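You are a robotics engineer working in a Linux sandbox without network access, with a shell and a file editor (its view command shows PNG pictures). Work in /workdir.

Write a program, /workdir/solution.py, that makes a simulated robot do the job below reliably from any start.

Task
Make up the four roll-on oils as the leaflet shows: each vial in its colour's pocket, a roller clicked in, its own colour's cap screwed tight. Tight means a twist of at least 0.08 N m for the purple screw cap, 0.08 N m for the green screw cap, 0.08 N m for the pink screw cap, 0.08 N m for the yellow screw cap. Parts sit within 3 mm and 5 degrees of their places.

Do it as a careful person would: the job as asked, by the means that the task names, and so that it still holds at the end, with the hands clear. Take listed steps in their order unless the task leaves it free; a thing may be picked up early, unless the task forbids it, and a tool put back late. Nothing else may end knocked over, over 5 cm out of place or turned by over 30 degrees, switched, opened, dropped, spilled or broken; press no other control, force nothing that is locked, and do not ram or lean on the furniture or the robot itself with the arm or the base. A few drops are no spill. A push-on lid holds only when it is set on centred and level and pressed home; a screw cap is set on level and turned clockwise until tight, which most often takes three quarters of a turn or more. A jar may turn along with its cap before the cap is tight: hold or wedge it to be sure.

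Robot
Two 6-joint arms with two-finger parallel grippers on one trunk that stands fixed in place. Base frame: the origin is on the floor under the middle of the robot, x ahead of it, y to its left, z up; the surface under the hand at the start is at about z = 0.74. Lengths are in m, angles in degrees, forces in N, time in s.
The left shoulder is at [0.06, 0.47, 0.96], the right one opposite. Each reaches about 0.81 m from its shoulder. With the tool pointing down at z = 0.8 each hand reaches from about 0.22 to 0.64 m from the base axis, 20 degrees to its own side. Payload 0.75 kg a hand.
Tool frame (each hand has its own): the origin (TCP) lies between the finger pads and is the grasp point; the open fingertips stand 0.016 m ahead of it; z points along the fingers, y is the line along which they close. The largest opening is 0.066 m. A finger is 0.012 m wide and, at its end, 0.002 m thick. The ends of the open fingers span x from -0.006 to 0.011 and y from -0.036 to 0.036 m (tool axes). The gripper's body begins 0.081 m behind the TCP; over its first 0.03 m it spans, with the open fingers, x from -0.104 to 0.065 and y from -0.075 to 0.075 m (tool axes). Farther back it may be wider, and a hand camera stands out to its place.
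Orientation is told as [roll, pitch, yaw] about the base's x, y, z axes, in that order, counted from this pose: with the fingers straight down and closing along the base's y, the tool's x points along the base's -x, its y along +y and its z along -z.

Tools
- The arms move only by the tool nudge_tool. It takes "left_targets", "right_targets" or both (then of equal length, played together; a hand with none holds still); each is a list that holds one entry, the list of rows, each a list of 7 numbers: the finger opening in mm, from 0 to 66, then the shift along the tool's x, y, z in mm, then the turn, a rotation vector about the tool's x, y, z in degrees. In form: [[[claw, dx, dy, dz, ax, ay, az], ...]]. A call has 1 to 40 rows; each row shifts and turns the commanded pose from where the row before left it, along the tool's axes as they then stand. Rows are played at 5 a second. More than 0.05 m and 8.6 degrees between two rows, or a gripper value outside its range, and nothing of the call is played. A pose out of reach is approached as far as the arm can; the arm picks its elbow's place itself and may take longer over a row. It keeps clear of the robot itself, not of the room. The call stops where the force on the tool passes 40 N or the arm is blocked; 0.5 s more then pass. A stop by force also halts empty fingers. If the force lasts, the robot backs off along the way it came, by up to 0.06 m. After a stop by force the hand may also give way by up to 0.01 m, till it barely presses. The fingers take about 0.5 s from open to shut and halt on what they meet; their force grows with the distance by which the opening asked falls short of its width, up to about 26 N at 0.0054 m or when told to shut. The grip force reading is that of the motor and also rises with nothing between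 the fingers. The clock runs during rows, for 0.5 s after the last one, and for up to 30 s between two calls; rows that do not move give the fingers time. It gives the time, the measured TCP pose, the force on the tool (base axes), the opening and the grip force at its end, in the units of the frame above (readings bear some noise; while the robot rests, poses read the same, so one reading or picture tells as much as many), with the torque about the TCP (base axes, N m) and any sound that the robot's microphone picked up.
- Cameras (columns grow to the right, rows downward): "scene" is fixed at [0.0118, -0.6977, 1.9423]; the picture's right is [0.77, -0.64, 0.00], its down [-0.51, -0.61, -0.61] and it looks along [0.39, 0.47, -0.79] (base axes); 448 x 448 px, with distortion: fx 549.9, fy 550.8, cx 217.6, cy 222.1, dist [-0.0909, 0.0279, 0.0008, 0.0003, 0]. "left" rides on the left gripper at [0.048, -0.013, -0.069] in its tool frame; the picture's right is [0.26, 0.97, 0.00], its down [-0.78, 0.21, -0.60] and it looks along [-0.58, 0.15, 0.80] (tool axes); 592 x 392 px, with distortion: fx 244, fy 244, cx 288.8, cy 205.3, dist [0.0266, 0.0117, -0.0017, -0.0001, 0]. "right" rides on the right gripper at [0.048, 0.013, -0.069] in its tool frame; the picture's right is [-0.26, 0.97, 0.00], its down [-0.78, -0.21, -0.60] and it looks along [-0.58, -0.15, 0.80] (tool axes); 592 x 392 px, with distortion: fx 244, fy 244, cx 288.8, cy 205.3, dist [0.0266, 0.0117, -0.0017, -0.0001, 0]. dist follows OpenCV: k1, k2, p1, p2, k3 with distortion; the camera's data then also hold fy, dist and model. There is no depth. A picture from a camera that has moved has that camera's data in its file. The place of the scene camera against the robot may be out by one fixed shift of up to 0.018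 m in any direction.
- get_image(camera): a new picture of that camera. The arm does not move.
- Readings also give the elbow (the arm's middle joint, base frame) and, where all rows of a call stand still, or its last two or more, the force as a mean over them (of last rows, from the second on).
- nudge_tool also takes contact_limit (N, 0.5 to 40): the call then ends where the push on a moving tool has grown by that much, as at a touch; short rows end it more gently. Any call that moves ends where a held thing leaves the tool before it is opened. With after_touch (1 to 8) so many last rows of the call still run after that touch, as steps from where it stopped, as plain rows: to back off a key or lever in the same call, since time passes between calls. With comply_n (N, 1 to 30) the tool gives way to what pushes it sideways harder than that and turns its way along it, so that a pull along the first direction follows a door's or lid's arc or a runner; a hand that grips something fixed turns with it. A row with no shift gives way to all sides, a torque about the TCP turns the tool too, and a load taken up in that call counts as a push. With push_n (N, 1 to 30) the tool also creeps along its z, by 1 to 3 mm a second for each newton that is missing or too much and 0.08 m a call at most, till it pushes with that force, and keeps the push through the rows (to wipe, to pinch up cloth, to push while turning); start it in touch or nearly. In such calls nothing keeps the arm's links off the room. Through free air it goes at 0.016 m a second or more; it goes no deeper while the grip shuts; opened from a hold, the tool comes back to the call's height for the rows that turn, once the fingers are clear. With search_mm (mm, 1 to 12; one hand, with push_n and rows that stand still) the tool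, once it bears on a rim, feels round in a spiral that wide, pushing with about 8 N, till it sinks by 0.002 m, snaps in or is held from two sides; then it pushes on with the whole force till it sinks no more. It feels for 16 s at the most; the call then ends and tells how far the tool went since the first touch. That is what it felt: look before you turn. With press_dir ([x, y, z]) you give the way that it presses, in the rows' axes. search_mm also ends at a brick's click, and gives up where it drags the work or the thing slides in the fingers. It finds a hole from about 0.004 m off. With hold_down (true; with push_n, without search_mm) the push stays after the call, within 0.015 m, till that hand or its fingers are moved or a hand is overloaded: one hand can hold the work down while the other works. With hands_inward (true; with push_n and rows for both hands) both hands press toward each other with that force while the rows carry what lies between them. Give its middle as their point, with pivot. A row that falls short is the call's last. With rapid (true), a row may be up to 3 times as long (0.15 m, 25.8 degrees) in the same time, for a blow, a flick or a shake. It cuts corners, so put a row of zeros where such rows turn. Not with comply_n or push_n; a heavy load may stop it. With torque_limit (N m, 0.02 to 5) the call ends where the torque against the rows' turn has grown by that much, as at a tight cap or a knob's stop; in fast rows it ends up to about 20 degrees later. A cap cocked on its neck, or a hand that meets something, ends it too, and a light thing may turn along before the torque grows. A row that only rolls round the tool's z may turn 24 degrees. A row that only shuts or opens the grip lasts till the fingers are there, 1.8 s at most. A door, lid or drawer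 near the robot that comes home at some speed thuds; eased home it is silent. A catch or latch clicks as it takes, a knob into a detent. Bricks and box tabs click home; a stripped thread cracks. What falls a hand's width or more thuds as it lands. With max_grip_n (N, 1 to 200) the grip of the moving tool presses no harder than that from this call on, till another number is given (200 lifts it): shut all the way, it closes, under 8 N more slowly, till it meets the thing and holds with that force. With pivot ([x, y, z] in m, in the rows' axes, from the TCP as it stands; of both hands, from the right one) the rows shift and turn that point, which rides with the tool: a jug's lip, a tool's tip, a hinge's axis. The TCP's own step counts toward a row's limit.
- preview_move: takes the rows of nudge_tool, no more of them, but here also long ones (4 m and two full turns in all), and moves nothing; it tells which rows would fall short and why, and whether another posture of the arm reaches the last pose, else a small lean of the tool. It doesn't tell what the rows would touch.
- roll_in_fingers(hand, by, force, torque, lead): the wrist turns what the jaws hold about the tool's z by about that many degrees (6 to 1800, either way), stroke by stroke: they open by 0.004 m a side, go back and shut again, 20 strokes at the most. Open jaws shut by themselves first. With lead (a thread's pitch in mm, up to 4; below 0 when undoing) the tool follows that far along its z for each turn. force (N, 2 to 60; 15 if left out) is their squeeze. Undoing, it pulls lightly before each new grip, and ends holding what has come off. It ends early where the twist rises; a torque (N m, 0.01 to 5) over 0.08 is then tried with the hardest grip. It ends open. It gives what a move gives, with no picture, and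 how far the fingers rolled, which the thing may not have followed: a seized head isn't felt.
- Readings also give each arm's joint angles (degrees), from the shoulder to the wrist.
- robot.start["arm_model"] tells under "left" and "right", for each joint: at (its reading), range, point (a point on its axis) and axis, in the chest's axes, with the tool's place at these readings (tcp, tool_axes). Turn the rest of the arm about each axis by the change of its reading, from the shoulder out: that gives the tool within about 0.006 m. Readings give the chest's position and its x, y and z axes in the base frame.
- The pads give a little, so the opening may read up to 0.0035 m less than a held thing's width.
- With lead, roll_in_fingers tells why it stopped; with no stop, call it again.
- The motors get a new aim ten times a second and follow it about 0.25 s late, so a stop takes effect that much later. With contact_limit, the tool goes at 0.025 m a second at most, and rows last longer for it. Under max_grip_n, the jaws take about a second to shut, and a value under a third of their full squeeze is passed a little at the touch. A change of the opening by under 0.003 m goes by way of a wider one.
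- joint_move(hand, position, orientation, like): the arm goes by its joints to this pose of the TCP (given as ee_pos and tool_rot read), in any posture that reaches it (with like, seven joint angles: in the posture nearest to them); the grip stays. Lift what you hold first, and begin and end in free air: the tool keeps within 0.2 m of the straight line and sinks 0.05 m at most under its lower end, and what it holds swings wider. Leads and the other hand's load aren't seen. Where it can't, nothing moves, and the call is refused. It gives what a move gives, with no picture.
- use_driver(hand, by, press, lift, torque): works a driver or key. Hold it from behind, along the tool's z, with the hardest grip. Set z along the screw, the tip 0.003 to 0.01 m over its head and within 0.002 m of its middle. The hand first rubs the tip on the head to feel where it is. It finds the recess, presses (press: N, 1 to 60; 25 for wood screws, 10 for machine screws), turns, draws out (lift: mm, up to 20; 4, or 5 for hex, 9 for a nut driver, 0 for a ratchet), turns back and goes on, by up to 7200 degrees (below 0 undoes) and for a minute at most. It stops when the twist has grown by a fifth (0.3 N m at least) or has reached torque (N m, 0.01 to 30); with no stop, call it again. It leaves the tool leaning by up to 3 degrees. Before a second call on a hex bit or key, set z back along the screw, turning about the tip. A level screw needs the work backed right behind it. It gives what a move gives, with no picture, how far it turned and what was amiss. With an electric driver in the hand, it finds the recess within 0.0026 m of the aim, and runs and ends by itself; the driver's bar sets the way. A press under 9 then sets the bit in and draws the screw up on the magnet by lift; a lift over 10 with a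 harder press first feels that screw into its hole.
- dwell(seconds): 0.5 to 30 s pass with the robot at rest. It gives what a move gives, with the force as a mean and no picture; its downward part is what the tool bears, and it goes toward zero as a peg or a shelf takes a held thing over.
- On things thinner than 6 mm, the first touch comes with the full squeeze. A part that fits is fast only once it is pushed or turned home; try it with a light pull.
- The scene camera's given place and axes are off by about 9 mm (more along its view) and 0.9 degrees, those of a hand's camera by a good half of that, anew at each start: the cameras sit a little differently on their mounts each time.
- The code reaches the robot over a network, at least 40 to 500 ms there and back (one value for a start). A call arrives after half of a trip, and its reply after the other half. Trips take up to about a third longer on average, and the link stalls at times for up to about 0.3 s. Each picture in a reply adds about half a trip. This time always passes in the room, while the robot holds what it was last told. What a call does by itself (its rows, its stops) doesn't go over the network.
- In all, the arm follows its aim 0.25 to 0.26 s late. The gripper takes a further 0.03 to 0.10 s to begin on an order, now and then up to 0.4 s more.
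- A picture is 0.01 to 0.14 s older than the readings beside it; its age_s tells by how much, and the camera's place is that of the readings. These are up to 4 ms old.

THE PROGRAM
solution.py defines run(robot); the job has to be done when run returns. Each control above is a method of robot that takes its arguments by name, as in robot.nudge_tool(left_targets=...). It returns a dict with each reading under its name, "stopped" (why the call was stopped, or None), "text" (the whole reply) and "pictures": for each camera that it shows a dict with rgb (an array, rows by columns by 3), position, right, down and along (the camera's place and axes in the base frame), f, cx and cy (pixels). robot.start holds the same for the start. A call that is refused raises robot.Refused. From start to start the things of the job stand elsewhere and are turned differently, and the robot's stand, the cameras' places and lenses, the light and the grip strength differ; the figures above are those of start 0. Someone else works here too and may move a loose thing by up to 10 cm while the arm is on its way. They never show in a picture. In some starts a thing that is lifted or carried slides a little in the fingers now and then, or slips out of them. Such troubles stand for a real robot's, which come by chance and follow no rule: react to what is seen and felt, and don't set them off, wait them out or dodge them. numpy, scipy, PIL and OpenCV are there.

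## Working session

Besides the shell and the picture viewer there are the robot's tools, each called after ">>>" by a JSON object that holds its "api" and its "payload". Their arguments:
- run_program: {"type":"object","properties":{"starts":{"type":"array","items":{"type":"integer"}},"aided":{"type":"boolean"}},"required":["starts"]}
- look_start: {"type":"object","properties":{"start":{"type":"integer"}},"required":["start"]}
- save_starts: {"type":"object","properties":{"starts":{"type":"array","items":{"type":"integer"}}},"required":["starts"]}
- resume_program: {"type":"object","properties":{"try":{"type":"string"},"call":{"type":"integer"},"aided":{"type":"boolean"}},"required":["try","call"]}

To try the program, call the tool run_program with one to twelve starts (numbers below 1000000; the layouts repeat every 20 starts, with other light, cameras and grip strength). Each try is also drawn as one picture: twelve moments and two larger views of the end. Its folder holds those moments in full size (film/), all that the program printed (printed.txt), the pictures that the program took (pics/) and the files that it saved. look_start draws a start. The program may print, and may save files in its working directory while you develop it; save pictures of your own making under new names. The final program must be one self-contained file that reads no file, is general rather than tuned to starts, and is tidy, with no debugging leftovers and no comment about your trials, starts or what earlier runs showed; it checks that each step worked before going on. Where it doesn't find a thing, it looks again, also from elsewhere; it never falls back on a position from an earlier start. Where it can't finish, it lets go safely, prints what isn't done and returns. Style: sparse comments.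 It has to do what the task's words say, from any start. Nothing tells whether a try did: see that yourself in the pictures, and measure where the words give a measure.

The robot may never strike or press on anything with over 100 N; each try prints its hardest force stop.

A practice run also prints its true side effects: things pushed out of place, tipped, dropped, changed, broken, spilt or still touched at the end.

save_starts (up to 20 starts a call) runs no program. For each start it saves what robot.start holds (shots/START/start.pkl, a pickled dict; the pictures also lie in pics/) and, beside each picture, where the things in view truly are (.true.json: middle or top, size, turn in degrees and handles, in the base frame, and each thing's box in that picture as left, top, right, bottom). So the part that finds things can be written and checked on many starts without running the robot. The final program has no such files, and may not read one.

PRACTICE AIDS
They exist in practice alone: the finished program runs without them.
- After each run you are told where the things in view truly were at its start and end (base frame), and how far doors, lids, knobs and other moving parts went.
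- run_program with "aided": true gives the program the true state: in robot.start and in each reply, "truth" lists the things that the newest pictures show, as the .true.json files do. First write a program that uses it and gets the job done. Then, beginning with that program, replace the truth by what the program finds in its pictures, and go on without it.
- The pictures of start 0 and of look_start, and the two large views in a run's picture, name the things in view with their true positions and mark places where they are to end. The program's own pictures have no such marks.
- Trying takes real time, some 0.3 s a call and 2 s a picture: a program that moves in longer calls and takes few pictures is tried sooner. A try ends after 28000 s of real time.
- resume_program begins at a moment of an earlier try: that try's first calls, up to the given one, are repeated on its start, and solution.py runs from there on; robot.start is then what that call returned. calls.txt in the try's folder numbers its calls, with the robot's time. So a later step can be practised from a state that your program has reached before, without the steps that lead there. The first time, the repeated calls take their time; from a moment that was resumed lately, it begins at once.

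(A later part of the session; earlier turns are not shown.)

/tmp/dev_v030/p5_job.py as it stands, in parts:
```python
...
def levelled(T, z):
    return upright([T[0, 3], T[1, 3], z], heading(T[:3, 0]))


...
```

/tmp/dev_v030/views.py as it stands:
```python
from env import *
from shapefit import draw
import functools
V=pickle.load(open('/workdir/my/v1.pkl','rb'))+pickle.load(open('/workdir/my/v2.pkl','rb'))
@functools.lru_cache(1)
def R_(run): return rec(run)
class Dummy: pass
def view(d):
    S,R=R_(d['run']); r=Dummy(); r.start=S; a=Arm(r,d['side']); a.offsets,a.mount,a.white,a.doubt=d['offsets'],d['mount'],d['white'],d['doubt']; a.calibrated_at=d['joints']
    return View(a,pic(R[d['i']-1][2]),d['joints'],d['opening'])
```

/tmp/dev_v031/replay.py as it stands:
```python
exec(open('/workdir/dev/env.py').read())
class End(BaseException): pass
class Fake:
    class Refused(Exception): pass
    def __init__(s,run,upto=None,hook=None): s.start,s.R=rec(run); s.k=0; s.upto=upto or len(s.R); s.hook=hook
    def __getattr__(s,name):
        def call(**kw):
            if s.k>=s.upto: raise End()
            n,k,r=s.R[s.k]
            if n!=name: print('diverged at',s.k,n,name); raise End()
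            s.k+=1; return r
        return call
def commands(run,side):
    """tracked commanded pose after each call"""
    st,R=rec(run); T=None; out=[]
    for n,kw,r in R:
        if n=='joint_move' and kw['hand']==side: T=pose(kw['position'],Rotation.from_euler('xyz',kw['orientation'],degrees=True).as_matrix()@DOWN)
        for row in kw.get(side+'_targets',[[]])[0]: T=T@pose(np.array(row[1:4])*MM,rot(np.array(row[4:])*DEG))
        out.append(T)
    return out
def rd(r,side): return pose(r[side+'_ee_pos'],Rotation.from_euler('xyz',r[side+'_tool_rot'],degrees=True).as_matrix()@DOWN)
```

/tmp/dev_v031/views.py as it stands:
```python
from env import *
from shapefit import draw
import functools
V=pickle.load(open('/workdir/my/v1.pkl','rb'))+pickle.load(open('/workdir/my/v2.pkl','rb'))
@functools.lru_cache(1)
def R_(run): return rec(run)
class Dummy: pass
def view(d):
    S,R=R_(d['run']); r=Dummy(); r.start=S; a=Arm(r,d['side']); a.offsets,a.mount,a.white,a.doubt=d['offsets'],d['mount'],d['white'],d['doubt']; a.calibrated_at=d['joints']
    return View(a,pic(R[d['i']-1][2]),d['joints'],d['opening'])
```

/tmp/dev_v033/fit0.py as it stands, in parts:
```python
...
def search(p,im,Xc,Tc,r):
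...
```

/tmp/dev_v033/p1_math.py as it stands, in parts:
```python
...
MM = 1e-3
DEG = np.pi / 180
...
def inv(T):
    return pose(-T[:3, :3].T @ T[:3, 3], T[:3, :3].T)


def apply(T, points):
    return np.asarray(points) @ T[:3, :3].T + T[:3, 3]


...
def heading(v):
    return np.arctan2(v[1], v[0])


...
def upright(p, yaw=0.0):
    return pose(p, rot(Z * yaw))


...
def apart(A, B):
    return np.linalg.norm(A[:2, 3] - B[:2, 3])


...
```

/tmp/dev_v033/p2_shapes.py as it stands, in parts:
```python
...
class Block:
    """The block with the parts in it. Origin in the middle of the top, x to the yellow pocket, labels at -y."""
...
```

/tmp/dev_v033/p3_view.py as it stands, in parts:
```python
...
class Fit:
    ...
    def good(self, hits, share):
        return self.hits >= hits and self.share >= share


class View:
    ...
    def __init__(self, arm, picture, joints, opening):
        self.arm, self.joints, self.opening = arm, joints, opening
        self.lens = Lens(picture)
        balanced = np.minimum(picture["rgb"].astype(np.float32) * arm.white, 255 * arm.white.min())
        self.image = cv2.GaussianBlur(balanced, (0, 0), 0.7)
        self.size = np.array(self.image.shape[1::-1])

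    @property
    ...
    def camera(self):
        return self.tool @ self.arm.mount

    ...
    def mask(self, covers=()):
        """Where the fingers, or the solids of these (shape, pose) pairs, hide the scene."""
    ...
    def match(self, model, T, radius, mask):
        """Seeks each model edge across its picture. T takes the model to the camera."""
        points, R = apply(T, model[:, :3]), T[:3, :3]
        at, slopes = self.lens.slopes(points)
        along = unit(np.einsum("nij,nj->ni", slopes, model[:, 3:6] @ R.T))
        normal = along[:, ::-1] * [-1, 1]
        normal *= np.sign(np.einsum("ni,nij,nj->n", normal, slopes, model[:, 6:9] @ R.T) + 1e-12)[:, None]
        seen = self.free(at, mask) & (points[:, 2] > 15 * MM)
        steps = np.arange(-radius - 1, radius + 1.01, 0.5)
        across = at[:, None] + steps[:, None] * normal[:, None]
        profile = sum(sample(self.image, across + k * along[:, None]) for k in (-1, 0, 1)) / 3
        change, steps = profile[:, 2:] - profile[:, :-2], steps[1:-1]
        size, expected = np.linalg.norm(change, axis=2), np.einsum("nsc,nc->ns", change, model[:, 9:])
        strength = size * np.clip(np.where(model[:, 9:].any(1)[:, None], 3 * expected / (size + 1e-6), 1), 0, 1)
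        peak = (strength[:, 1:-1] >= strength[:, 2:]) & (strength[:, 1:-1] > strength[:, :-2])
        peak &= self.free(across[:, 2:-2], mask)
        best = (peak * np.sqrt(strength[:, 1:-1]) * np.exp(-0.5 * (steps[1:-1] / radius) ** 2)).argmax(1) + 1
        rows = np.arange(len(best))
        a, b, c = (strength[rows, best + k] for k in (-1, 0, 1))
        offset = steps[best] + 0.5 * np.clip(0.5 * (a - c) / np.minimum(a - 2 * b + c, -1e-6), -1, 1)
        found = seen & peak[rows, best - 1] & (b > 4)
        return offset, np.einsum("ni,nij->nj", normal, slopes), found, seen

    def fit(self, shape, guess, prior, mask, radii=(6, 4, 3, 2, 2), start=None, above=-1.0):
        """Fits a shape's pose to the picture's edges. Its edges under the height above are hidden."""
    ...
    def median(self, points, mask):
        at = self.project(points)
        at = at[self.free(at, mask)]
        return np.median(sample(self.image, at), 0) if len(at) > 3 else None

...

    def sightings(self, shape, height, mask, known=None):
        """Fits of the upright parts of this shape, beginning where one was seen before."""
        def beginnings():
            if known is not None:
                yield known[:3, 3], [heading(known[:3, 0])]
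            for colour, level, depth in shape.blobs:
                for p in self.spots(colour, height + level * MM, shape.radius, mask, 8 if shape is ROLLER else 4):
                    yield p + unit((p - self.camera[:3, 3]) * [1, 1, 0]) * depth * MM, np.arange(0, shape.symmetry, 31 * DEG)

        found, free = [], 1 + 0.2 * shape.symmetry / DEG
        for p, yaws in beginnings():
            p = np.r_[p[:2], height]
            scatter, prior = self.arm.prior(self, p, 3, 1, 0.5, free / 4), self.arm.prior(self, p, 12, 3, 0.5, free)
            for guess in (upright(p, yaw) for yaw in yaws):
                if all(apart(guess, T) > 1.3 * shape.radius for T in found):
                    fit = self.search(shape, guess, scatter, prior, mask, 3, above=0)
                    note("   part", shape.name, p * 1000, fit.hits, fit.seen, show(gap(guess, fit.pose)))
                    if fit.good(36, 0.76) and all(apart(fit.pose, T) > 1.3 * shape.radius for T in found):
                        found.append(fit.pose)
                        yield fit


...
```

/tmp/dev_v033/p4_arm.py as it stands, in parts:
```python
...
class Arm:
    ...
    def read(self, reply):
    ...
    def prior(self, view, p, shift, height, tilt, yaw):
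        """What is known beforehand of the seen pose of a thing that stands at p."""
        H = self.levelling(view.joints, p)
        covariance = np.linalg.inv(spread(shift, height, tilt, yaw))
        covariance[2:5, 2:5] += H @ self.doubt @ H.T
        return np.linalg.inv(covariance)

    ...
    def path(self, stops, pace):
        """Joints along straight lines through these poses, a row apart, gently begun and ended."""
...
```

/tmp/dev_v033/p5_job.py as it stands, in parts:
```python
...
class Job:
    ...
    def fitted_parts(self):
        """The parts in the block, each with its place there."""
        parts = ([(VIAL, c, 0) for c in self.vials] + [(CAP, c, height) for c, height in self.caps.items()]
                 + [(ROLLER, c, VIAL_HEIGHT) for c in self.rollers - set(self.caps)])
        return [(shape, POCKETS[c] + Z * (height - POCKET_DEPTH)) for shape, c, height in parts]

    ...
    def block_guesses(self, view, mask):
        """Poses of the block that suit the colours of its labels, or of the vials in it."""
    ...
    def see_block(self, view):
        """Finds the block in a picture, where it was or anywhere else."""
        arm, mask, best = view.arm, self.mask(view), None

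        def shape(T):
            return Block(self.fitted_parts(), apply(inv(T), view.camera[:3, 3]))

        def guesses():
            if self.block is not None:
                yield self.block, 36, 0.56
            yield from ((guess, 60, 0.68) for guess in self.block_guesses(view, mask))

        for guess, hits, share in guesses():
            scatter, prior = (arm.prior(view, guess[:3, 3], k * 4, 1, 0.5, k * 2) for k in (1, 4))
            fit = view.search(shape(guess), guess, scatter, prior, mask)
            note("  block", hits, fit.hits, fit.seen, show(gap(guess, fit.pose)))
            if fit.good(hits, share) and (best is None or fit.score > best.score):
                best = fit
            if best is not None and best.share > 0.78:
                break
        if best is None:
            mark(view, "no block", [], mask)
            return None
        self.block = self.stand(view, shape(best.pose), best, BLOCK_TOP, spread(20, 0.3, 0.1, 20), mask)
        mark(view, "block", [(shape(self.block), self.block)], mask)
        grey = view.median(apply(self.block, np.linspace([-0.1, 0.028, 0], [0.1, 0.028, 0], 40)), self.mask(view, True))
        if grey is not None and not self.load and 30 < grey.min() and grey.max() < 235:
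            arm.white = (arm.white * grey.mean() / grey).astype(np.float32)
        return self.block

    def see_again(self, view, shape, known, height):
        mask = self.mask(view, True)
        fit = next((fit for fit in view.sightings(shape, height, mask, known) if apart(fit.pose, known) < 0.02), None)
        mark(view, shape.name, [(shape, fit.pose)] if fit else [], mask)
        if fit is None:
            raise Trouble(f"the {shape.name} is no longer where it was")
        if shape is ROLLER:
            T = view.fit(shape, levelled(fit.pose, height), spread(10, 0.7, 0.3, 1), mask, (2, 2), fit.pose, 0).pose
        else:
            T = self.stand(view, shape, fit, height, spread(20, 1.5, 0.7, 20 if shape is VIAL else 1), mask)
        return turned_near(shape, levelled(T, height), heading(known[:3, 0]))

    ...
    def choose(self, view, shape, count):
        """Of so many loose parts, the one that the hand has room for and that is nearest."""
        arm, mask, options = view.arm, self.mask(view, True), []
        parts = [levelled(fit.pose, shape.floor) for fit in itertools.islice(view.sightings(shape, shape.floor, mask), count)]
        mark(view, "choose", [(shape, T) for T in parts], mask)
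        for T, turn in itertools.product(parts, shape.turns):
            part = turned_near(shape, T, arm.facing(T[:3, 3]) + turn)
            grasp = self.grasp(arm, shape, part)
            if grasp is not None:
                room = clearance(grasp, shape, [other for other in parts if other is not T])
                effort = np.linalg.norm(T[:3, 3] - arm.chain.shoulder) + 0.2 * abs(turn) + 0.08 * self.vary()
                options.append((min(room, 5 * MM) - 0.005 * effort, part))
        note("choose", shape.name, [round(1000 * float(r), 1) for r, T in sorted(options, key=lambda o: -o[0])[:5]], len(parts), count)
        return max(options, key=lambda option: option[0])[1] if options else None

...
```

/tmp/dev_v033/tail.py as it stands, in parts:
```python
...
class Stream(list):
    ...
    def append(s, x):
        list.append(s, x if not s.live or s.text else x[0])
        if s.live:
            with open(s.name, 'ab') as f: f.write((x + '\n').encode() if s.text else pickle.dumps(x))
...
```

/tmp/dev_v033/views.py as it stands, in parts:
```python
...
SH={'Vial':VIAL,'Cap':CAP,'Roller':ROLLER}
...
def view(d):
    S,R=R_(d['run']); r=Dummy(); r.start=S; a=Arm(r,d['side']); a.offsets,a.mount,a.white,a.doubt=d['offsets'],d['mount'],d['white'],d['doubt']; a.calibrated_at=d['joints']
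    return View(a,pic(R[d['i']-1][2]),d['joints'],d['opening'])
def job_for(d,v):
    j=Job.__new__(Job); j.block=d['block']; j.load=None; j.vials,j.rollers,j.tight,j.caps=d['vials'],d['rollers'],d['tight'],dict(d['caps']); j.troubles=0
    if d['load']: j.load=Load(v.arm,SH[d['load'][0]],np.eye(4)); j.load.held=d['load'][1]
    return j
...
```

View /workdir/my/a.png

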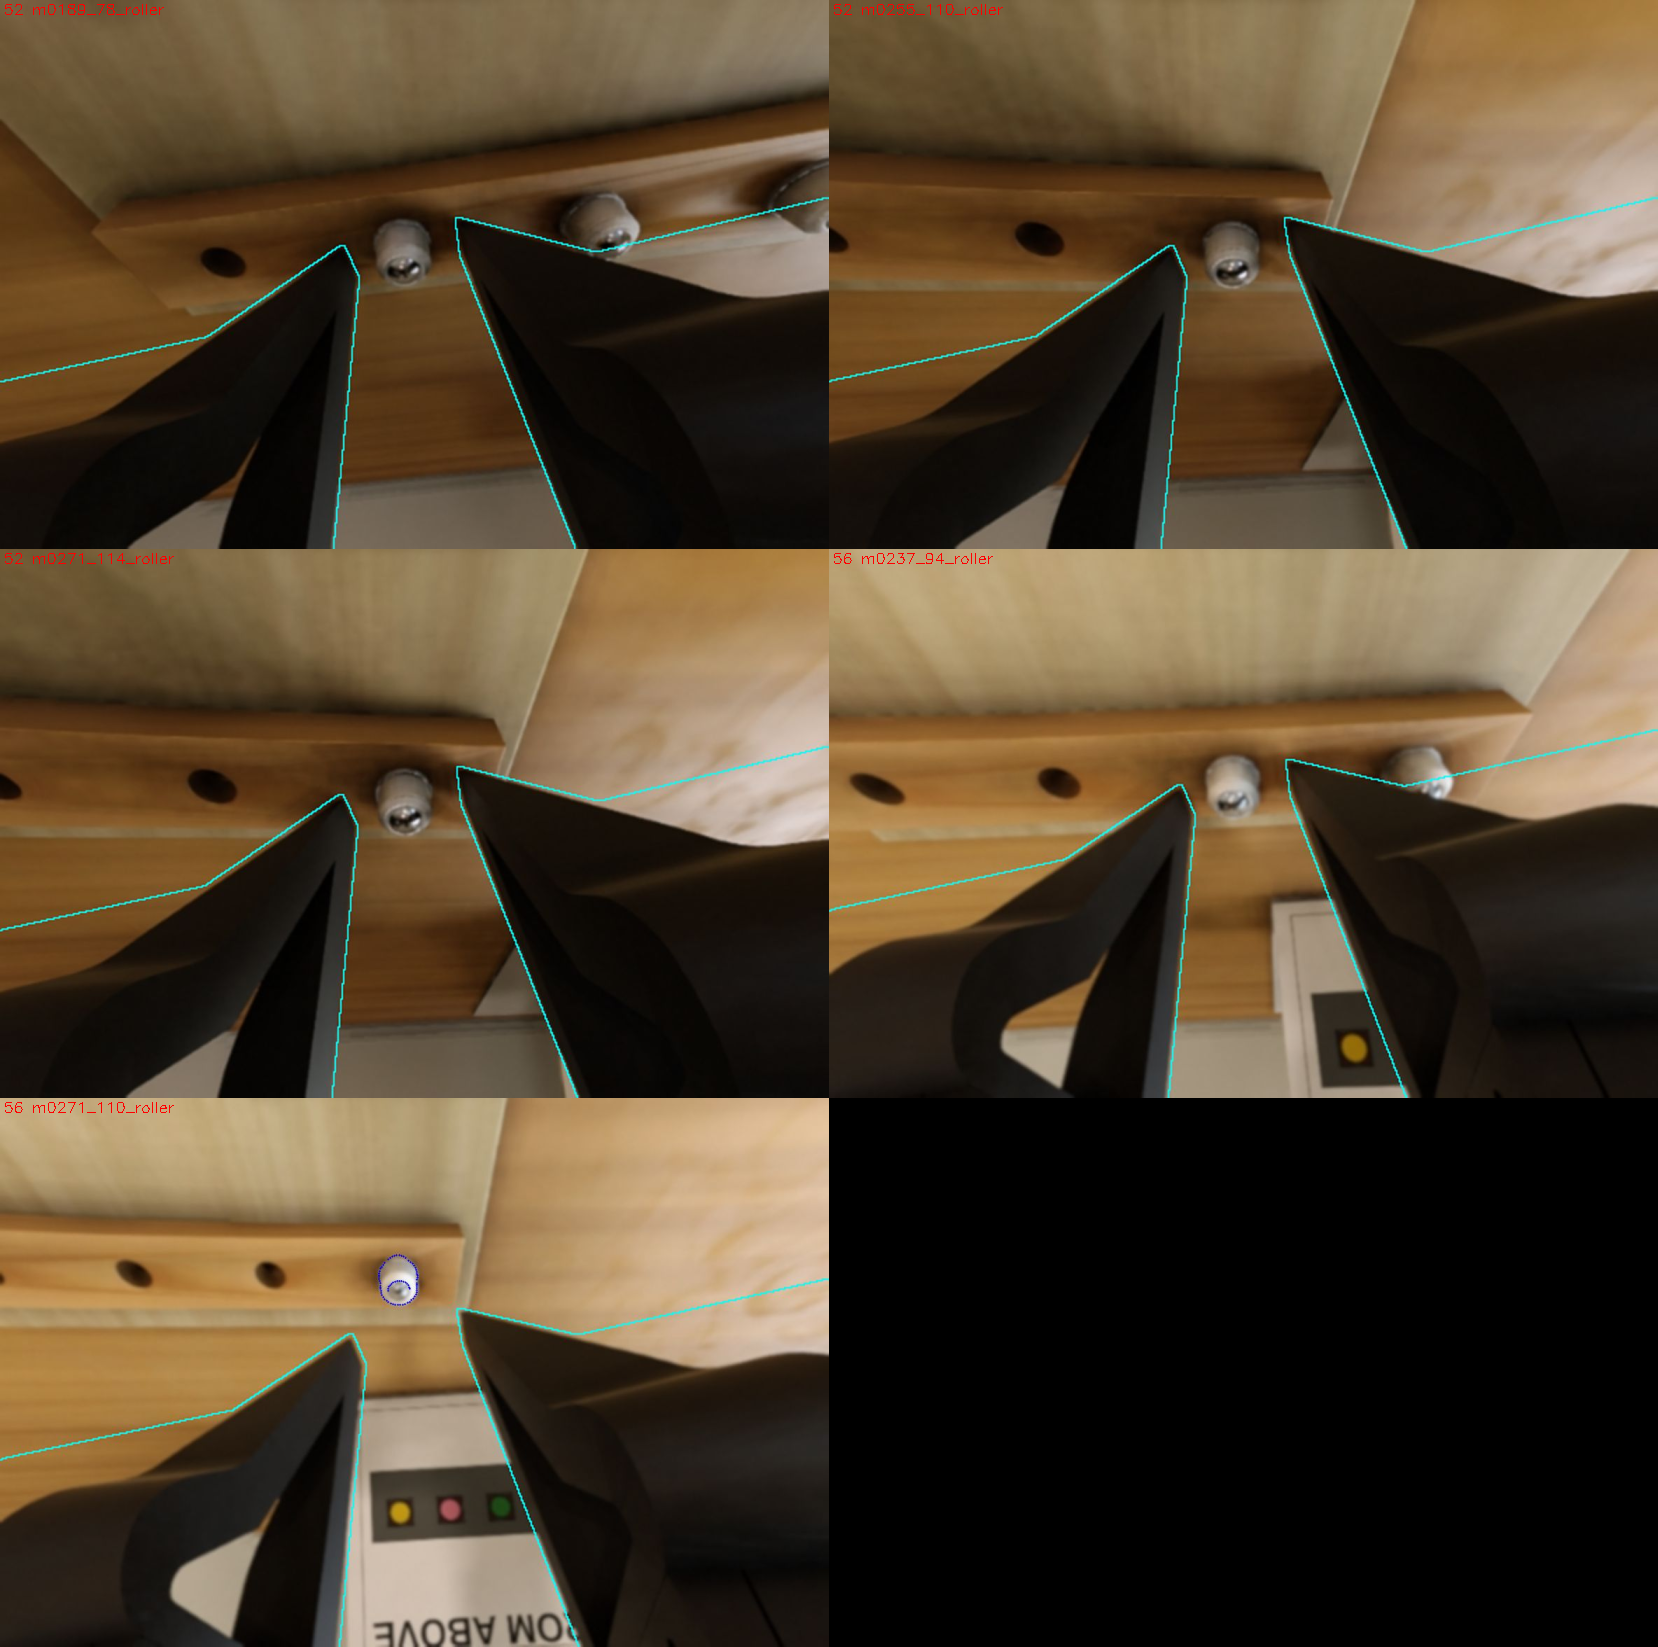

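```bash
cd /workdir; awk '($1>=268 && $1<=276) || ($1>=313 && $1<=322) || ($1>=371 && $1<=411) ' runs/033_start45/notes.txt | grep -v -e calibrate -e haul -e ' block ' | cut -c1-200 | grep -v -E 'part roller .* ([0-9]|[12][0-9]) [0-9]+ \['; awk '($1==".") && (($2>=268 && $2<=276) || ($2>=313 && $2<=322))' runs/033_start45/notes.txt | cut -c1-200; cat dev/views.py dev/replay.py
```

```text
  276 checkpoint ('put_roller276', 276)
  322 checkpoint ('put_roller322', 322)
  379 checkpoint ('put_roller379', 379)
  382    part roller [ 632. -320.  762.] 62 67 [ 0.46 -0.19  4.58 -0.   -0.15  0.02]
  382 choose roller [2.3, 1.3, 1.2] 1 1
  384    part roller [ 632.46 -320.19  762.  ] 62 67 [-6.79  1.14  9.17  0.   -0.58 -0.01]
  384   near 0.04967 [-2.37  1.17  0.    0.    0.    0.  ]
  386    part roller [ 630.09 -319.03  762.  ] 62 69 [-4.75  0.09  9.81  0.17 -0.9  -0.01]
  386   near 0.02483 [ 1.31 -0.1   0.    0.    0.   -0.  ]
  391    part roller [ 631.4  -319.13  763.31] 65 74 [-5.8   0.56  8.29  0.38 -0.96 -0.08]
  391   near 0 [-2.84  0.5   1.31  0.    0.   -0.  ]
  396    part roller [ 628.56 -318.63  763.24] 65 74 [-2.01 -0.    8.43  0.01 -0.82 -0.07]
  396   near 0 [ 1.96 -0.11 -0.07  0.    0.   -0.  ]
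  396 colour yellow [0. 0. 0. 0.] roller b[626, -314, 773]/-88/0
  397 grip 0.0142 33.0 [ 4.52  0.   15.35 -0.05 10.54 -0.12] roller b[626, -314, 774]/-88/1
  399   held 16 56  [ 0.31  0.01 -0.3  -0.54  1.01  0.09] 0.0142 roller b[626, -314, 794]/-88/1
  401   held 15 55  [-0.28 -0.1   0.02 -0.03 -0.14 -0.02] 0.0142 lemon oi[272, -130, 788]/-143/0 roller b[270, -131, 878]/-45/1
  405   held 15 56  [-0.11  0.08  0.12 -0.21 -0.16  0.04] 0.0142 lemon oi[272, -130, 788]/-143/0 roller b[273, -132, 880]/-45/1
  405   seated yellow 70 93 [-0.03  0.06 -0.2  -0.03  0.08  0.02]
  405 over 0.045 [ 2.43  1.6   0.3  -0.02  0.32  0.24] lemon oi[272, -130, 788]/-143/0 roller b[273, -132, 880]/-45/1
  407   held 18 55  [-0.36  0.14  0.2  -0.21 -0.53  0.03] 0.0142 lemon oi[272, -130, 788]/-143/0 roller b[271, -136, 856]/-45/1
  411   held 12 55  [ 0.09  0.06  0.07 -0.29  0.1   0.04] 0.0142 lemon oi[272, -130, 788]/-143/0 roller b[273, -131, 879]/-46/0
  411 TROUBLE put_roller the roller does not sit in the fingers as it should lemon oi[272, -130, 788]/-143/0 roller b[273, -131, 879]/-46/0
. 270 move right miss [-0.04 -1.28  0.94 -0.08 -0.05  0.03] [ 0.1   0.18 -0.17  0.08  0.01  0.1 ] [-1.  1.  1. -1. -1.  1.] [0. 0. 0. 0. 0. 0.]
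. 271 move right miss [0.13 0.62 0.2  0.11 0.11 0.11] [-0.   -0.09  0.24 -0.18 -0.21  0.19] [ 1.  1.  1.  1. -1.  1.] [ 0.03  0.06 -0.05  0.02  0.    0.03]
. 272 move right miss [ 0.12 -0.29  1.3  -0.02 -0.13  0.11] [ 0.02  0.21 -0.16  0.03  0.08  0.12] [ 0.  1.  1. -1. -1.  1.] [ 0.03  0.03  0.02 -0.03 -0.06  0.09]
. 276 move right miss [-0.1   0.65  0.25  0.13  0.25  0.21] [ 0.01 -0.17  0.39 -0.25 -0.42  0.28] [ 1. -1. -1.  1.  1. -1.] [0. 0. 0. 0. 0. 0.]
. 315 move right miss [-0.22 -0.3  -0.3   0.08  0.16 -0.07] [ 0.06 -0.05  0.06 -0.14 -0.13  0.06] [-1.  1.  1. -1. -1.  1.] [0. 0. 0. 0. 0. 0.]
. 316 move right miss [ 0.65 -0.5   0.59 -0.04 -0.09 -0.05] [ 0.04 -0.    0.12  0.07 -0.05 -0.03] [ 1.  1.  1. -1. -1.  1.] [ 0.02 -0.02  0.02 -0.04 -0.04  0.02]
. 317 move right miss [-0.46 -0.18 -1.13  0.06 -0.05  0.08] [ 0.02  0.05 -0.34 -0.05  0.37  0.09] [ 1. -1.  1.  1. -1. -1.] [ 0.03 -0.02  0.05 -0.02 -0.05  0.01]
. 318 move right miss [ 5.73  1.35 11.47  0.26 -1.14  0.17] [ 0.02  0.65  0.94  0.02 -0.41  0.22] [ 1.  1. -1. -1. -1.  1.] [ 0.04 -0.   -0.05 -0.04  0.06  0.04]
. 322 move right miss [ 0.45 -0.4  -0.56  0.1   0.02 -0.06] [ 0.09 -0.1   0.08 -0.12  0.03  0.05] [ 1. -1. -1.  1.  1. -1.] [0. 0. 0. 0. 0. 0.]
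from env import *
import functools,env
env.mark=lambda *a:None
V=[d for f in sorted(glob.glob('/workdir/my/views_*.pkl')) for d in pickle.load(open(f,'rb'))]
SH={'Vial':VIAL,'Cap':CAP,'Roller':ROLLER}
@functools.lru_cache(1)
def R_(run): return rec(run)
class Dummy: pass
def reply(d): return R_(d['run'])[1][d['i']-1][2]
def view(d):
    S,R=R_(d['run']); r=Dummy(); r.start=S; a=Arm(r,d['side']); a.offsets,a.mount,a.white,a.doubt=d['offsets'],d['mount'],d['white'],d['doubt']; a.calibrated_at=d['joints']
    return View(a,pic(R[d['i']-1][2]),d['joints'],d['opening'])
def job_for(d,v):
    j=Job.__new__(Job); j.block=d['block']; j.load=None; j.vials,j.rollers,j.tight,j.caps=d['vials'],d['rollers'],d['tight'],dict(d['caps']); j.troubles=0
    if d['load']: j.load=Load(v.arm,SH[d['load'][0]],np.eye(4)); j.load.held=d['load'][1]
    return j
NAMES={'lavender':'purple','mint':'green','rose':'pink','lemon':'yellow'}
def true_colour(d,kind,T):
    ts=truth(reply(d),{'Vial':'vial','Cap':'screw cap','Roller':'roller ball'}[kind])
    if not ts: return None,1
    t=min(ts,key=lambda t:np.linalg.norm(np.array(t['centre'])[:2]-T[:2,3])); n=t['name'].split()[0]
    return NAMES.get(n,n),np.linalg.norm(np.array(t['centre'])[:2]-T[:2,3])
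"""replay.py SRC RUN...: replays recorded runs through the code that made them and stores every marked view."""
import sys,glob,pickle,os,copy
src=sys.argv[1]
sys.path.insert(0,'/workdir/dev')
for f in sorted(glob.glob(src+'/p[1-9]_*.py')): exec(compile(open(f).read(),f,'exec'))
exec(open('/workdir/dev/tail.py').read())
def stream(f):
    out=[]
    with open(f,'rb') as h:
        while True:
            try: out.append(pickle.load(h))
            except Exception: return out
class Done(BaseException): pass
class Replay:
    class Refused(Exception): pass
    def __init__(s,a): s.start,s.R,s.i=a[0],a[1:],0
    def __getattr__(s,name):
        def call(**kw):
            if s.i>=len(s.R) or s.R[s.i][0]!=name: raise Done
            s.i+=1; return s.R[s.i-1][2]
        return call
for run in sys.argv[2:]:
    robot=Replay(stream(f'/workdir/runs/{run}/rec.pk')); job=Job(robot); out=[]
    def mark(view,title,items,mask):
        a=view.arm
        out.append(copy.deepcopy(dict(run=run,i=robot.i,side=a.side,title=title,items=[(type(s).__name__,T) for s,T in items],offsets=a.offsets,mount=a.mount,white=a.white,doubt=a.doubt,joints=view.joints,opening=view.opening,block=job.block,vials=job.vials,rollers=job.rollers,tight=job.tight,caps=job.caps,load=job.load and (type(job.load.shape).__name__,job.load.held))))
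    checkpoint=lambda *a:None
    try: job.do()
    except Done: print('diverged')
    print(run,robot.i,len(robot.R),len(out)); pickle.dump(out,open(f'/workdir/my/views_{run}.pkl','wb'))
```

```bash
cd /workdir/dev; cat env.py; (python3 replay.py /tmp/dev_v033 033_start45 033_start43 033_start56 > /tmp/r1.txt 2>&1 &) ; python3 replay.py /tmp/dev_v033 033_start52 033_start48 033_start58 | grep 033_; sleep 45; grep 033_ /tmp/r1.txt; ls ../my/views*
```

```text
import sys,pickle,json,glob,os
sys.path.insert(0,'/workdir/dev')
from tools import bgr,zoom,mont,pic
for f in sorted(glob.glob('/workdir/dev/p[1-9]_*.py')): exec(compile(open(f).read(),f,'exec'))
exec(open('/workdir/dev/tail.py').read())
def stream(f):
    out=[]
    with open(f,'rb') as h:
        while True:
            try: out.append(pickle.load(h))
            except Exception: return out
def rec(run):
    if os.path.exists(f'/workdir/runs/{run}/rec.pkl'): return pickle.load(open(f'/workdir/runs/{run}/rec.pkl','rb'))
    a=stream(f'/workdir/runs/{run}/rec.pk'); return a[0],a[1:]
def truth(r,n): return [t for t in r.get('truth',[]) if n in t['name']]
033_start52 761 761 244
033_start48 683 683 219
033_start58 630 630 207
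../my/views_031_start41.pkl
../my/views_031_start46.pkl
../my/views_032_start49.pkl
../my/views_032_start51.pkl
../my/views_032_start52.pkl
../my/views_032_start54.pkl
../my/views_032_start56.pkl
../my/views_032_start58.pkl
../my/views_033_start43.pkl
../my/views_033_start45.pkl
../my/views_033_start48.pkl
../my/views_033_start52.pkl
../my/views_033_start58.pkl
```

```bash
cd /workdir/dev; cat /tmp/r1.txt | grep 033_; ls ../my/views*; diff -rq /tmp/dev_v033 /workdir/dev | grep -v pycache | head
```

```text
033_start45 630 630 259
033_start43 632 632 213
033_start56 682 682 214
../my/views_031_start41.pkl
../my/views_031_start46.pkl
../my/views_032_start49.pkl
../my/views_032_start51.pkl
../my/views_032_start52.pkl
../my/views_032_start54.pkl
../my/views_032_start56.pkl
../my/views_032_start58.pkl
../my/views_033_start43.pkl
../my/views_033_start45.pkl
../my/views_033_start48.pkl
../my/views_033_start52.pkl
../my/views_033_start56.pkl
../my/views_033_start58.pkl
```

```bash
cd /workdir/dev; python3 - <<'EOF'
import re
s=open('p3_view.py').read()
s=s.replace("""        self.size = np.array(self.image.shape[1::-1])
""","""        self.glare = 0.93 * 255 * arm.white.min()
        self.size = np.array(self.image.shape[1::-1])
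""")
s=s.replace("""        change, steps = profile[:, 2:] - profile[:, :-2], steps[1:-1]
""","""        seen &= profile[:, np.abs(steps) < 3].min((1, 2)) < self.glare
        change, steps = profile[:, 2:] - profile[:, :-2], steps[1:-1]
""")
open('p3_view.py','w').write(s)
EOF
cat > k1.py <<'EOF'
from views import *
import collections
rows=collections.defaultdict(list)
for d in V:
    if d['title'] in('block','no block') and d['block'] is not None:
        v=view(d); j=job_for(d,v); mask=j.mask(v); T=d['block']
        sh=Block(j.fitted_parts(),apply(inv(T),v.camera[:3,3])); pr=v.arm.prior(v,T[:3,3],16,1,.5,8)
        g=v.glare; out=[]
        for v.glare in (999,g):
            f=v.fit(sh,T,pr,mask,(4,3,2,2)); out+=[f.share,f.hits]
        rows[d['run']].append((d['i'],d['title']=='block',*out))
for r,a in rows.items():
    a=np.array(a); k=np.argsort(a[:,4])[:5]
    print(r,len(a),'old',np.percentile(a[:,2],[0,10,50]),'new',np.percentile(a[:,4],[0,10,50]),[(int(a[i,0]),int(a[i,1]),round(a[i,4],2),int(a[i,5])) for i in k])
EOF
python3 k1.py | sed 's/np.float64//g'
```

```text
031_start41 61 old [0.7  0.73 0.86] new [0.7  0.73 0.86] [(499, 1, (0.7), 144), (482, 1, (0.7), 146), (330, 1, (0.71), 188), (362, 1, (0.71), 245), (522, 1, (0.72), 150)]
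031_start46 63 old [0.06 0.75 0.86] new [0.06 0.75 0.86] [(19, 0, (0.06), 12), (309, 1, (0.71), 196), (343, 1, (0.73), 204), (326, 1, (0.73), 207), (411, 1, (0.74), 142)]
032_start49 71 old [0.7  0.81 0.9 ] new [0.7  0.81 0.9 ] [(374, 1, (0.7), 209), (517, 1, (0.72), 146), (343, 1, (0.73), 201), (547, 1, (0.78), 186), (357, 1, (0.79), 222)]
032_start51 70 old [0.73 0.73 0.83] new [0.73 0.73 0.83] [(181, 1, (0.73), 74), (222, 1, (0.73), 85), (398, 1, (0.73), 149), (155, 1, (0.73), 79), (168, 1, (0.73), 82)]
032_start52 51 old [0.76 0.84 0.92] new [0.76 0.84 0.92] [(189, 1, (0.76), 166), (187, 1, (0.76), 168), (178, 1, (0.78), 182), (176, 1, (0.8), 197), (167, 1, (0.81), 196)]
032_start54 64 old [0.7  0.77 0.85] new [0.7  0.77 0.85] [(491, 1, (0.7), 130), (299, 1, (0.73), 157), (139, 1, (0.73), 130), (324, 1, (0.73), 180), (373, 1, (0.75), 261)]
032_start56 54 old [0.68 0.79 0.88] new [0.68 0.79 0.88] [(387, 1, (0.68), 175), (350, 1, (0.75), 173), (312, 1, (0.78), 124), (282, 1, (0.79), 133), (377, 1, (0.79), 150)]
032_start58 75 old [0.54 0.65 0.88] new [0.54 0.65 0.88] [(510, 0, (0.54), 143), (470, 0, (0.58), 150), (478, 0, (0.59), 153), (502, 0, (0.59), 153), (486, 0, (0.6), 158)]
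033_start43 63 old [0.64 0.73 0.84] new [0.65 0.74 0.84] [(326, 1, (0.65), 144), (340, 1, (0.68), 145), (279, 1, (0.7), 111), (368, 1, (0.73), 256), (475, 1, (0.74), 122)]
033_start45 81 old [0.41 0.49 0.7 ] new [0.47 0.62 0.74] [(584, 0, (0.47), 120), (440, 0, (0.55), 101), (407, 0, (0.56), 114), (355, 0, (0.59), 120), (361, 0, (0.59), 103)]
033_start48 64 old [0.69 0.74 0.82] new [0.69 0.74 0.82] [(521, 1, (0.69), 175), (231, 1, (0.7), 105), (460, 1, (0.71), 141), (495, 1, (0.72), 246), (233, 1, (0.73), 102)]
033_start52 61 old [0.73 0.77 0.84] new [0.73 0.77 0.86] [(417, 1, (0.73), 184), (385, 1, (0.74), 190), (707, 1, (0.75), 201), (212, 1, (0.76), 124), (423, 1, (0.76), 188)]
033_start56 63 old [0.68 0.77 0.87] new [0.68 0.77 0.87] [(429, 1, (0.68), 161), (446, 1, (0.7), 158), (466, 1, (0.75), 168), (331, 1, (0.75), 228), (654, 1, (0.75), 123)]
033_start58 63 old [0.71 0.77 0.84] new [0.71 0.77 0.84] [(430, 1, (0.71), 218), (589, 1, (0.73), 213), (319, 1, (0.73), 182), (270, 1, (0.75), 158), (565, 1, (0.75), 112)]
```

```bash
cd /workdir/dev; cat > k2.py <<'EOF'
from views import *
rng=np.random.default_rng(0); out=[]
D=[d for d in V if d['title']=='block'][::6]
for d in D:
    v=view(d); j=job_for(d,v); mask=j.mask(v); T=d['block']
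    for k in range(2):
        a=rng.uniform(0,7); r=rng.uniform(.015,.1)
        G=upright(T[:3,3]+r*np.array([np.cos(a),np.sin(a),0]),heading(T[:3,0])+rng.normal()*(10*DEG if k else 0))
        sh=Block(j.fitted_parts(),apply(inv(G),v.camera[:3,3]))
        sc,pr=(v.arm.prior(v,G[:3,3],q*4,1,.5,q*2) for q in (1,4))
        f=v.search(sh,G,sc,pr,mask)
        out.append((apart(f.pose,T)*1000,f.share,f.hits,len(d['vials']),r*1000))
o=np.array(out); w=o[(o[:,0]>4)&(o[:,2]>=36)]
print(len(o),len(w),np.percentile(w[:,1],[50,80,90,95,99,100])); print(w[np.argsort(-w[:,1])[:15]])
EOF
time python3 k2.py
```

```text
292 114 [0.22 0.38 0.45 0.49 0.64 0.83]
[[107.89   0.83  60.     0.    88.42]
 [ 54.     0.66 129.     0.    55.46]
 [ 53.61   0.54 128.     4.    62.79]
 [  6.83   0.52  69.     4.    18.44]
 [ 19.27   0.49  98.     4.    27.64]
 [ 54.03   0.49 138.     4.    63.57]
 [ 52.29   0.49 149.     4.    47.08]
 [ 13.83   0.49 101.     4.    25.58]
 [ 19.2    0.48  72.     4.    35.36]
 [ 54.1    0.46 126.     0.    66.33]
 [ 77.96   0.45  84.     4.    73.27]
 [ 53.83   0.45  55.     4.    51.38]
 [  5.26   0.45  74.     4.    17.41]
 [ 89.08   0.45  65.     0.    83.83]
 [ 53.9    0.44 138.     0.    39.51]]
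real	1m54.596s
user	1m50.963s
sys	0m3.639s
```

```bash
cd /workdir/dev; python3 - <<'EOF'
s=open('p5_job.py').read()
def rep(a,b,cnt=1):
    global s
    assert s.count(a)==cnt,(a,s.count(a)); s=s.replace(a,b)
rep("""                yield self.block, 36, 0.56
            yield from ((guess, 60, 0.68) for guess in self.block_guesses(view, mask))

        for guess, hits, share in guesses():
""","""                yield self.block, 36
            yield from ((guess, 60) for guess in self.block_guesses(view, mask))

        for guess, hits in guesses():
""")
rep("""            if fit.good(hits, share) and (best is None or fit.score > best.score):
""","""            stayed = guess is self.block and apart(guess, fit.pose) < 3 * MM
            if fit.good(hits, 0.42 if stayed else 0.56 if self.retrying else 0.64) and (best is None or fit.score > best.score):
""")
rep("""        fit = next((fit for fit in view.sightings(shape, height, mask, known) if apart(fit.pose, known) < 0.02), None)
""","""        fit = next((fit for fit in view.sightings(shape, height, mask, 0.55, known) if apart(fit.pose, known) < 0.02), None)
""")
rep("""        parts = [levelled(fit.pose, shape.floor) for fit in itertools.islice(view.sightings(shape, shape.floor, mask), count)]
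""","""        fits = view.sightings(shape, shape.floor, mask, 0.68 if self.retrying else 0.76)
        parts = [levelled(fit.pose, shape.floor) for fit in itertools.islice(fits, count)]
""")
open('p5_job.py','w').write(s)
s=open('p3_view.py').read()
rep("def sightings(self, shape, height, mask, known=None):","def sightings(self, shape, height, mask, share, known=None):")
rep("if fit.good(36, 0.76) and all(","if fit.good(30 + 6 * (known is None), share) and all(")
open('p3_view.py','w').write(s)
EOF
cat > k3.py <<'EOF'
# shares of true / false re-sightings of parts
from views import *
import collections
rng=np.random.default_rng(0); tr=collections.defaultdict(list); fa=collections.defaultdict(list)
for d in V:
    if d['title'] in('vial','cap','roller') and d['items']:
        v=view(d); j=job_for(d,v); mask=j.mask(v,True); sh=SH[d['items'][0][0]]; T=d['items'][0][1]
        free=1+.2*sh.symmetry/DEG; p=T[:3,3]
        def go(G):
            return v.search(sh,G,v.arm.prior(v,G[:3,3],3,1,.5,free/4),v.arm.prior(v,G[:3,3],12,3,.5,free),mask,3,above=0)
        f=go(levelled(T,T[2,3])); tr[sh.name].append((f.share,f.hits))
        if rng.random()<.5:
            a=rng.uniform(0,7); r=rng.uniform(.012,.04); G=upright(p+r*np.array([np.cos(a),np.sin(a),0]),heading(T[:3,0])+rng.normal()*.3)
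            f=go(G)
            if apart(f.pose,T)>.003 and f.hits>=30 and apart(f.pose,G)<.02: fa[sh.name].append((f.share,f.hits,apart(f.pose,T)*1000,apart(f.pose,G)*1000))
for n in tr:
    print(n,len(tr[n]),'true',np.percentile(np.array(tr[n])[:,0],[0,1,5,50]),np.percentile(np.array(tr[n])[:,1],[0,1,5,50]))
    w=np.array(fa[n]); print(len(w),w[np.argsort(-w[:,0])[:8]] if len(w) else '')
EOF
time python3 k3.py
```

```text
vial 72 true [0.77 0.78 0.8  0.93] [107.   108.42 111.   129.5 ]
10 [[ 0.4  57.    3.7  14.79]
 [ 0.37 52.   37.49 12.75]
 [ 0.35 53.   21.55 14.35]
 [ 0.32 38.   27.92  4.53]
 [ 0.31 43.   12.52  5.77]
 [ 0.3  43.   42.83 18.49]
 [ 0.29 35.   28.61  2.07]
 [ 0.29 41.    8.13 16.22]]
roller 129 true [0.73 0.75 0.77 0.88] [51. 51. 53. 61.]
0 
cap 63 true [0.79 0.8  0.81 0.91] [68.   68.62 70.1  79.  ]
4 [[ 0.48 41.   11.08  7.47]
 [ 0.47 40.   23.51  9.99]
 [ 0.47 40.    8.14 10.53]
 [ 0.41 31.   25.99  8.49]]
real	0m27.487s
user	0m25.673s
sys	0m1.843s
```

>>> {"api": "save_starts", "payload": {"starts": [1000,1001,1002,1003,1004,1005,1006,1007,1008,1009,1010,1011,1012,1013,1014,1015,1016,1017,1018,1019]}}

```text
shots/1000: start.pkl, pics/000_scene.true.json, pics/000_right.true.json, pics/000_left.true.json
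shots/1001: start.pkl, pics/000_scene.true.json, pics/000_right.true.json, pics/000_left.true.json
shots/1002: start.pkl, pics/000_scene.true.json, pics/000_right.true.json, pics/000_left.true.json
shots/1003: start.pkl, pics/000_scene.true.json, pics/000_right.true.json, pics/000_left.true.json
shots/1004: start.pkl, pics/000_scene.true.json, pics/000_right.true.json, pics/000_left.true.json
shots/1005: start.pkl, pics/000_scene.true.json, pics/000_right.true.json, pics/000_left.true.json
shots/1006: start.pkl, pics/000_scene.true.json, pics/000_right.true.json, pics/000_left.true.json
shots/1007: start.pkl, pics/000_scene.true.json, pics/000_right.true.json, pics/000_left.true.json
shots/1008: start.pkl, pics/000_scene.true.json, pics/000_right.true.json, pics/000_left.true.json
shots/1009: start.pkl, pics/000_scene.true.json, pics/000_right.true.json, pics/000_left.true.json
shots/1010: start.pkl, pics/000_scene.true.json, pics/000_right.true.json, pics/000_left.true.json
shots/1011: start.pkl, pics/000_scene.true.json, pics/000_right.true.json, pics/000_left.true.json
shots/1012: start.pkl, pics/000_scene.true.json, pics/000_right.true.json, pics/000_left.true.json
shots/1013: start.pkl, pics/000_scene.true.json, pics/000_right.true.json, pics/000_left.true.json
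shots/1014: start.pkl, pics/000_scene.true.json, pics/000_right.true.json, pics/000_left.true.json
shots/1015: start.pkl, pics/000_scene.true.json, pics/000_right.true.json, pics/000_left.true.json
shots/1016: start.pkl, pics/000_scene.true.json, pics/000_right.true.json, pics/000_left.true.json
shots/1017: start.pkl, pics/000_scene.true.json, pics/000_right.true.json, pics/000_left.true.json
shots/1018: start.pkl, pics/000_scene.true.json, pics/000_right.true.json, pics/000_left.true.json
shots/1019: start.pkl, pics/000_scene.true.json, pics/000_right.true.json, pics/000_left.true.json
```

```bash
cd /workdir/dev; sed -i 's/fit.good(30 + 6 \* (known is None), share)/fit.good(36, share)/' p3_view.py; ls ../shots | wc -l; cat > light.py <<'EOF'
import glob,cv2,numpy as np,sys,os
from mont import mont
rows=[]
for d in sorted(glob.glob('/workdir/shots/*'),key=lambda d:int(os.path.basename(d))):
    n=int(os.path.basename(d)); r=[n]
    if not os.path.exists(d+'/pics/000_right.png'): continue
    for c in ('right','left','scene'):
        i=cv2.imread(f'{d}/pics/000_{c}.png').astype(float); top=i[:220] if c!='scene' else i[150:330,150:400]
        g=cv2.cvtColor(top.astype(np.uint8),cv2.COLOR_BGR2GRAY).astype(float)
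        r+=[np.median(g),(top.min(2)>235).mean()*100,np.median(top[...,0])/np.median(top[...,2]),np.median(abs(cv2.Laplacian(g,-1))),np.percentile(abs(cv2.Sobel(g,-1,1,0)),99.5)/np.median(g)]
    rows.append(r)
a=np.array(rows); np.set_printoptions(precision=2,suppress=True,linewidth=200)
names=['bright','glare','blue','noise','sharp']
for k,c in enumerate(('right','left','scene')):
    for m,nm in enumerate(names):
        col=a[:,1+5*k+m]; o=np.argsort(col)
        print(c,nm,'med %.2f'%np.median(col),'low',[(int(a[i,0]),round(col[i],2)) for i in o[:4]],'high',[(int(a[i,0]),round(col[i],2)) for i in o[::-1][:4]])
EOF
python3 light.py | sed 's/np.float64//g'; cat mont.py
```

```text
40
right bright med 142.00 low [(15, (96.0)), (1010, (106.0)), (1003, (109.0)), (1009, (116.0))] high [(1007, (176.0)), (5, (173.0)), (1, (172.0)), (1008, (163.0))]
right glare med 0.00 low [(1, (0.0)), (4, (0.0)), (6, (0.0)), (8, (0.0))] high [(2, (0.25)), (1007, (0.24)), (11, (0.18)), (1002, (0.15))]
right blue med 0.36 low [(15, (0.23)), (1009, (0.25)), (16, (0.26)), (1010, (0.26))] high [(13, (0.49)), (1007, (0.47)), (1015, (0.45)), (10, (0.44))]
right noise med 3.00 low [(12, (2.0)), (15, (2.0)), (10, (2.0)), (9, (2.0))] high [(1019, (3.0)), (1017, (3.0)), (1016, (3.0)), (1012, (3.0))]
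right sharp med 1.24 low [(1015, (0.8)), (9, (0.84)), (15, (0.85)), (1014, (0.87))] high [(3, (1.83)), (1013, (1.79)), (1016, (1.59)), (0, (1.5))]
left bright med 158.00 low [(15, (81.0)), (4, (88.0)), (11, (95.0)), (1009, (110.0))] high [(9, (214.0)), (1002, (200.0)), (3, (200.0)), (8, (190.0))]
left glare med 0.00 low [(0, (0.0)), (1, (0.0)), (2, (0.0)), (4, (0.0))] high [(3, (1.99)), (14, (0.8)), (1012, (0.4)), (11, (0.24))]
left blue med 0.46 low [(1009, (0.3)), (16, (0.32)), (1010, (0.32)), (19, (0.35))] high [(11, (0.64)), (15, (0.63)), (1012, (0.59)), (1017, (0.58))]
left noise med 2.00 low [(1, (2.0)), (2, (2.0)), (3, (2.0)), (5, (2.0))] high [(1019, (3.0)), (1012, (3.0)), (4, (3.0)), (7, (3.0))]
left sharp med 0.98 low [(18, (0.58)), (1, (0.68)), (1013, (0.72)), (14, (0.77))] high [(11, (2.99)), (15, (2.84)), (4, (2.72)), (1019, (2.26))]
scene bright med 123.50 low [(1001, (71.0)), (2, (84.0)), (16, (88.0)), (10, (88.0))] high [(1017, (197.0)), (1004, (173.0)), (1012, (171.0)), (5, (165.0))]
scene glare med 0.00 low [(0, (0.0)), (2, (0.0)), (3, (0.0)), (4, (0.0))] high [(1017, (7.16)), (1005, (2.52)), (9, (1.92)), (10, (0.66))]
scene blue med 0.52 low [(1001, (0.27)), (12, (0.28)), (19, (0.28)), (7, (0.3))] high [(1007, (0.82)), (1016, (0.8)), (1004, (0.76)), (9, (0.74))]
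scene noise med 5.00 low [(0, (4.0)), (2, (4.0)), (7, (4.0)), (13, (4.0))] high [(1019, (6.0)), (1017, (6.0)), (1012, (6.0)), (1015, (6.0))]
scene sharp med 3.74 low [(13, (2.9)), (5, (2.96)), (1008, (3.0)), (1016, (3.03))] high [(6, (5.27)), (1001, (5.0)), (1005, (4.93)), (11, (4.72))]
import sys,cv2,numpy as np
def mont(ims,out,cols=3,scale=1,labels=None):
    ims=[i.copy() for i in ims]
    h=max(i.shape[0] for i in ims); w=max(i.shape[1] for i in ims)
    o=[]
    for k,i in enumerate(ims):
        c=np.zeros((h,w,3),np.uint8); c[:i.shape[0],:i.shape[1]]=i
        if scale!=1: c=cv2.resize(c,None,fx=scale,fy=scale,interpolation=cv2.INTER_CUBIC if scale>1 else cv2.INTER_AREA)
        if labels: cv2.putText(c,str(labels[k]),(3,14),cv2.FONT_HERSHEY_SIMPLEX,0.5,(0,0,255),1)
        o.append(c)
    cols=min(cols,len(o))
    while len(o)%cols: o.append(o[0]*0)
    cv2.imwrite(out,np.vstack([np.hstack(o[r:r+cols]) for r in range(0,len(o),cols)]))
if __name__=='__main__':
    out,cols,scale=sys.argv[1],int(sys.argv[2]),float(sys.argv[3])
    fs=sys.argv[4:]
    mont([cv2.imread(f) for f in fs],out,cols,scale,[f.split('/')[-1][:-4] for f in fs])
```

>>> {"api": "save_starts", "payload": {"starts": [1020,1021,1022,1023,1024,1025,1026,1027,1028,1029,1030,1031,1032,1033,1034,1035,1036,1037,1038,1039]}}

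```text
shots/1020: start.pkl, pics/000_scene.true.json, pics/000_right.true.json, pics/000_left.true.json
shots/1021: start.pkl, pics/000_scene.true.json, pics/000_right.true.json, pics/000_left.true.json
shots/1022: start.pkl, pics/000_scene.true.json, pics/000_right.true.json, pics/000_left.true.json
shots/1023: start.pkl, pics/000_scene.true.json, pics/000_right.true.json, pics/000_left.true.json
shots/1024: start.pkl, pics/000_scene.true.json, pics/000_right.true.json, pics/000_left.true.json
shots/1025: start.pkl, pics/000_scene.true.json, pics/000_right.true.json, pics/000_left.true.json
shots/1026: start.pkl, pics/000_scene.true.json, pics/000_right.true.json, pics/000_left.true.json
shots/1027: start.pkl, pics/000_scene.true.json, pics/000_right.true.json, pics/000_left.true.json
shots/1028: start.pkl, pics/000_scene.true.json, pics/000_right.true.json, pics/000_left.true.json
shots/1029: start.pkl, pics/000_scene.true.json, pics/000_right.true.json, pics/000_left.true.json
shots/1030: start.pkl, pics/000_scene.true.json, pics/000_right.true.json, pics/000_left.true.json
shots/1031: start.pkl, pics/000_scene.true.json, pics/000_right.true.json, pics/000_left.true.json
shots/1032: start.pkl, pics/000_scene.true.json, pics/000_right.true.json, pics/000_left.true.json
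shots/1033: start.pkl, pics/000_scene.true.json, pics/000_right.true.json, pics/000_left.true.json
shots/1034: start.pkl, pics/000_scene.true.json, pics/000_right.true.json, pics/000_left.true.json
shots/1035: start.pkl, pics/000_scene.true.json, pics/000_right.true.json, pics/000_left.true.json
shots/1036: start.pkl, pics/000_scene.true.json, pics/000_right.true.json, pics/000_left.true.json
shots/1037: start.pkl, pics/000_scene.true.json, pics/000_right.true.json, pics/000_left.true.json
shots/1038: start.pkl, pics/000_scene.true.json, pics/000_right.true.json, pics/000_left.true.json
shots/1039: start.pkl, pics/000_scene.true.json, pics/000_right.true.json, pics/000_left.true.json
```

>>> {"api": "save_starts", "payload": {"starts": [1040,1041,1042,1043,1044,1045,1046,1047,1048,1049,1050,1051,1052,1053,1054,1055,1056,1057,1058,1059]}}

```text
shots/1040: start.pkl, pics/000_scene.true.json, pics/000_right.true.json, pics/000_left.true.json
shots/1041: start.pkl, pics/000_scene.true.json, pics/000_right.true.json, pics/000_left.true.json
shots/1042: start.pkl, pics/000_scene.true.json, pics/000_right.true.json, pics/000_left.true.json
shots/1043: start.pkl, pics/000_scene.true.json, pics/000_right.true.json, pics/000_left.true.json
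shots/1044: start.pkl, pics/000_scene.true.json, pics/000_right.true.json, pics/000_left.true.json
shots/1045: start.pkl, pics/000_scene.true.json, pics/000_right.true.json, pics/000_left.true.json
shots/1046: start.pkl, pics/000_scene.true.json, pics/000_right.true.json, pics/000_left.true.json
shots/1047: start.pkl, pics/000_scene.true.json, pics/000_right.true.json, pics/000_left.true.json
shots/1048: start.pkl, pics/000_scene.true.json, pics/000_right.true.json, pics/000_left.true.json
shots/1049: start.pkl, pics/000_scene.true.json, pics/000_right.true.json, pics/000_left.true.json
shots/1050: start.pkl, pics/000_scene.true.json, pics/000_right.true.json, pics/000_left.true.json
shots/1051: start.pkl, pics/000_scene.true.json, pics/000_right.true.json, pics/000_left.true.json
shots/1052: start.pkl, pics/000_scene.true.json, pics/000_right.true.json, pics/000_left.true.json
shots/1053: start.pkl, pics/000_scene.true.json, pics/000_right.true.json, pics/000_left.true.json
shots/1054: start.pkl, pics/000_scene.true.json, pics/000_right.true.json, pics/000_left.true.json
shots/1055: start.pkl, pics/000_scene.true.json, pics/000_right.true.json, pics/000_left.true.json
shots/1056: start.pkl, pics/000_scene.true.json, pics/000_right.true.json, pics/000_left.true.json
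shots/1057: start.pkl, pics/000_scene.true.json, pics/000_right.true.json, pics/000_left.true.json
shots/1058: start.pkl, pics/000_scene.true.json, pics/000_right.true.json, pics/000_left.true.json
shots/1059: start.pkl, pics/000_scene.true.json, pics/000_right.true.json, pics/000_left.true.json
```

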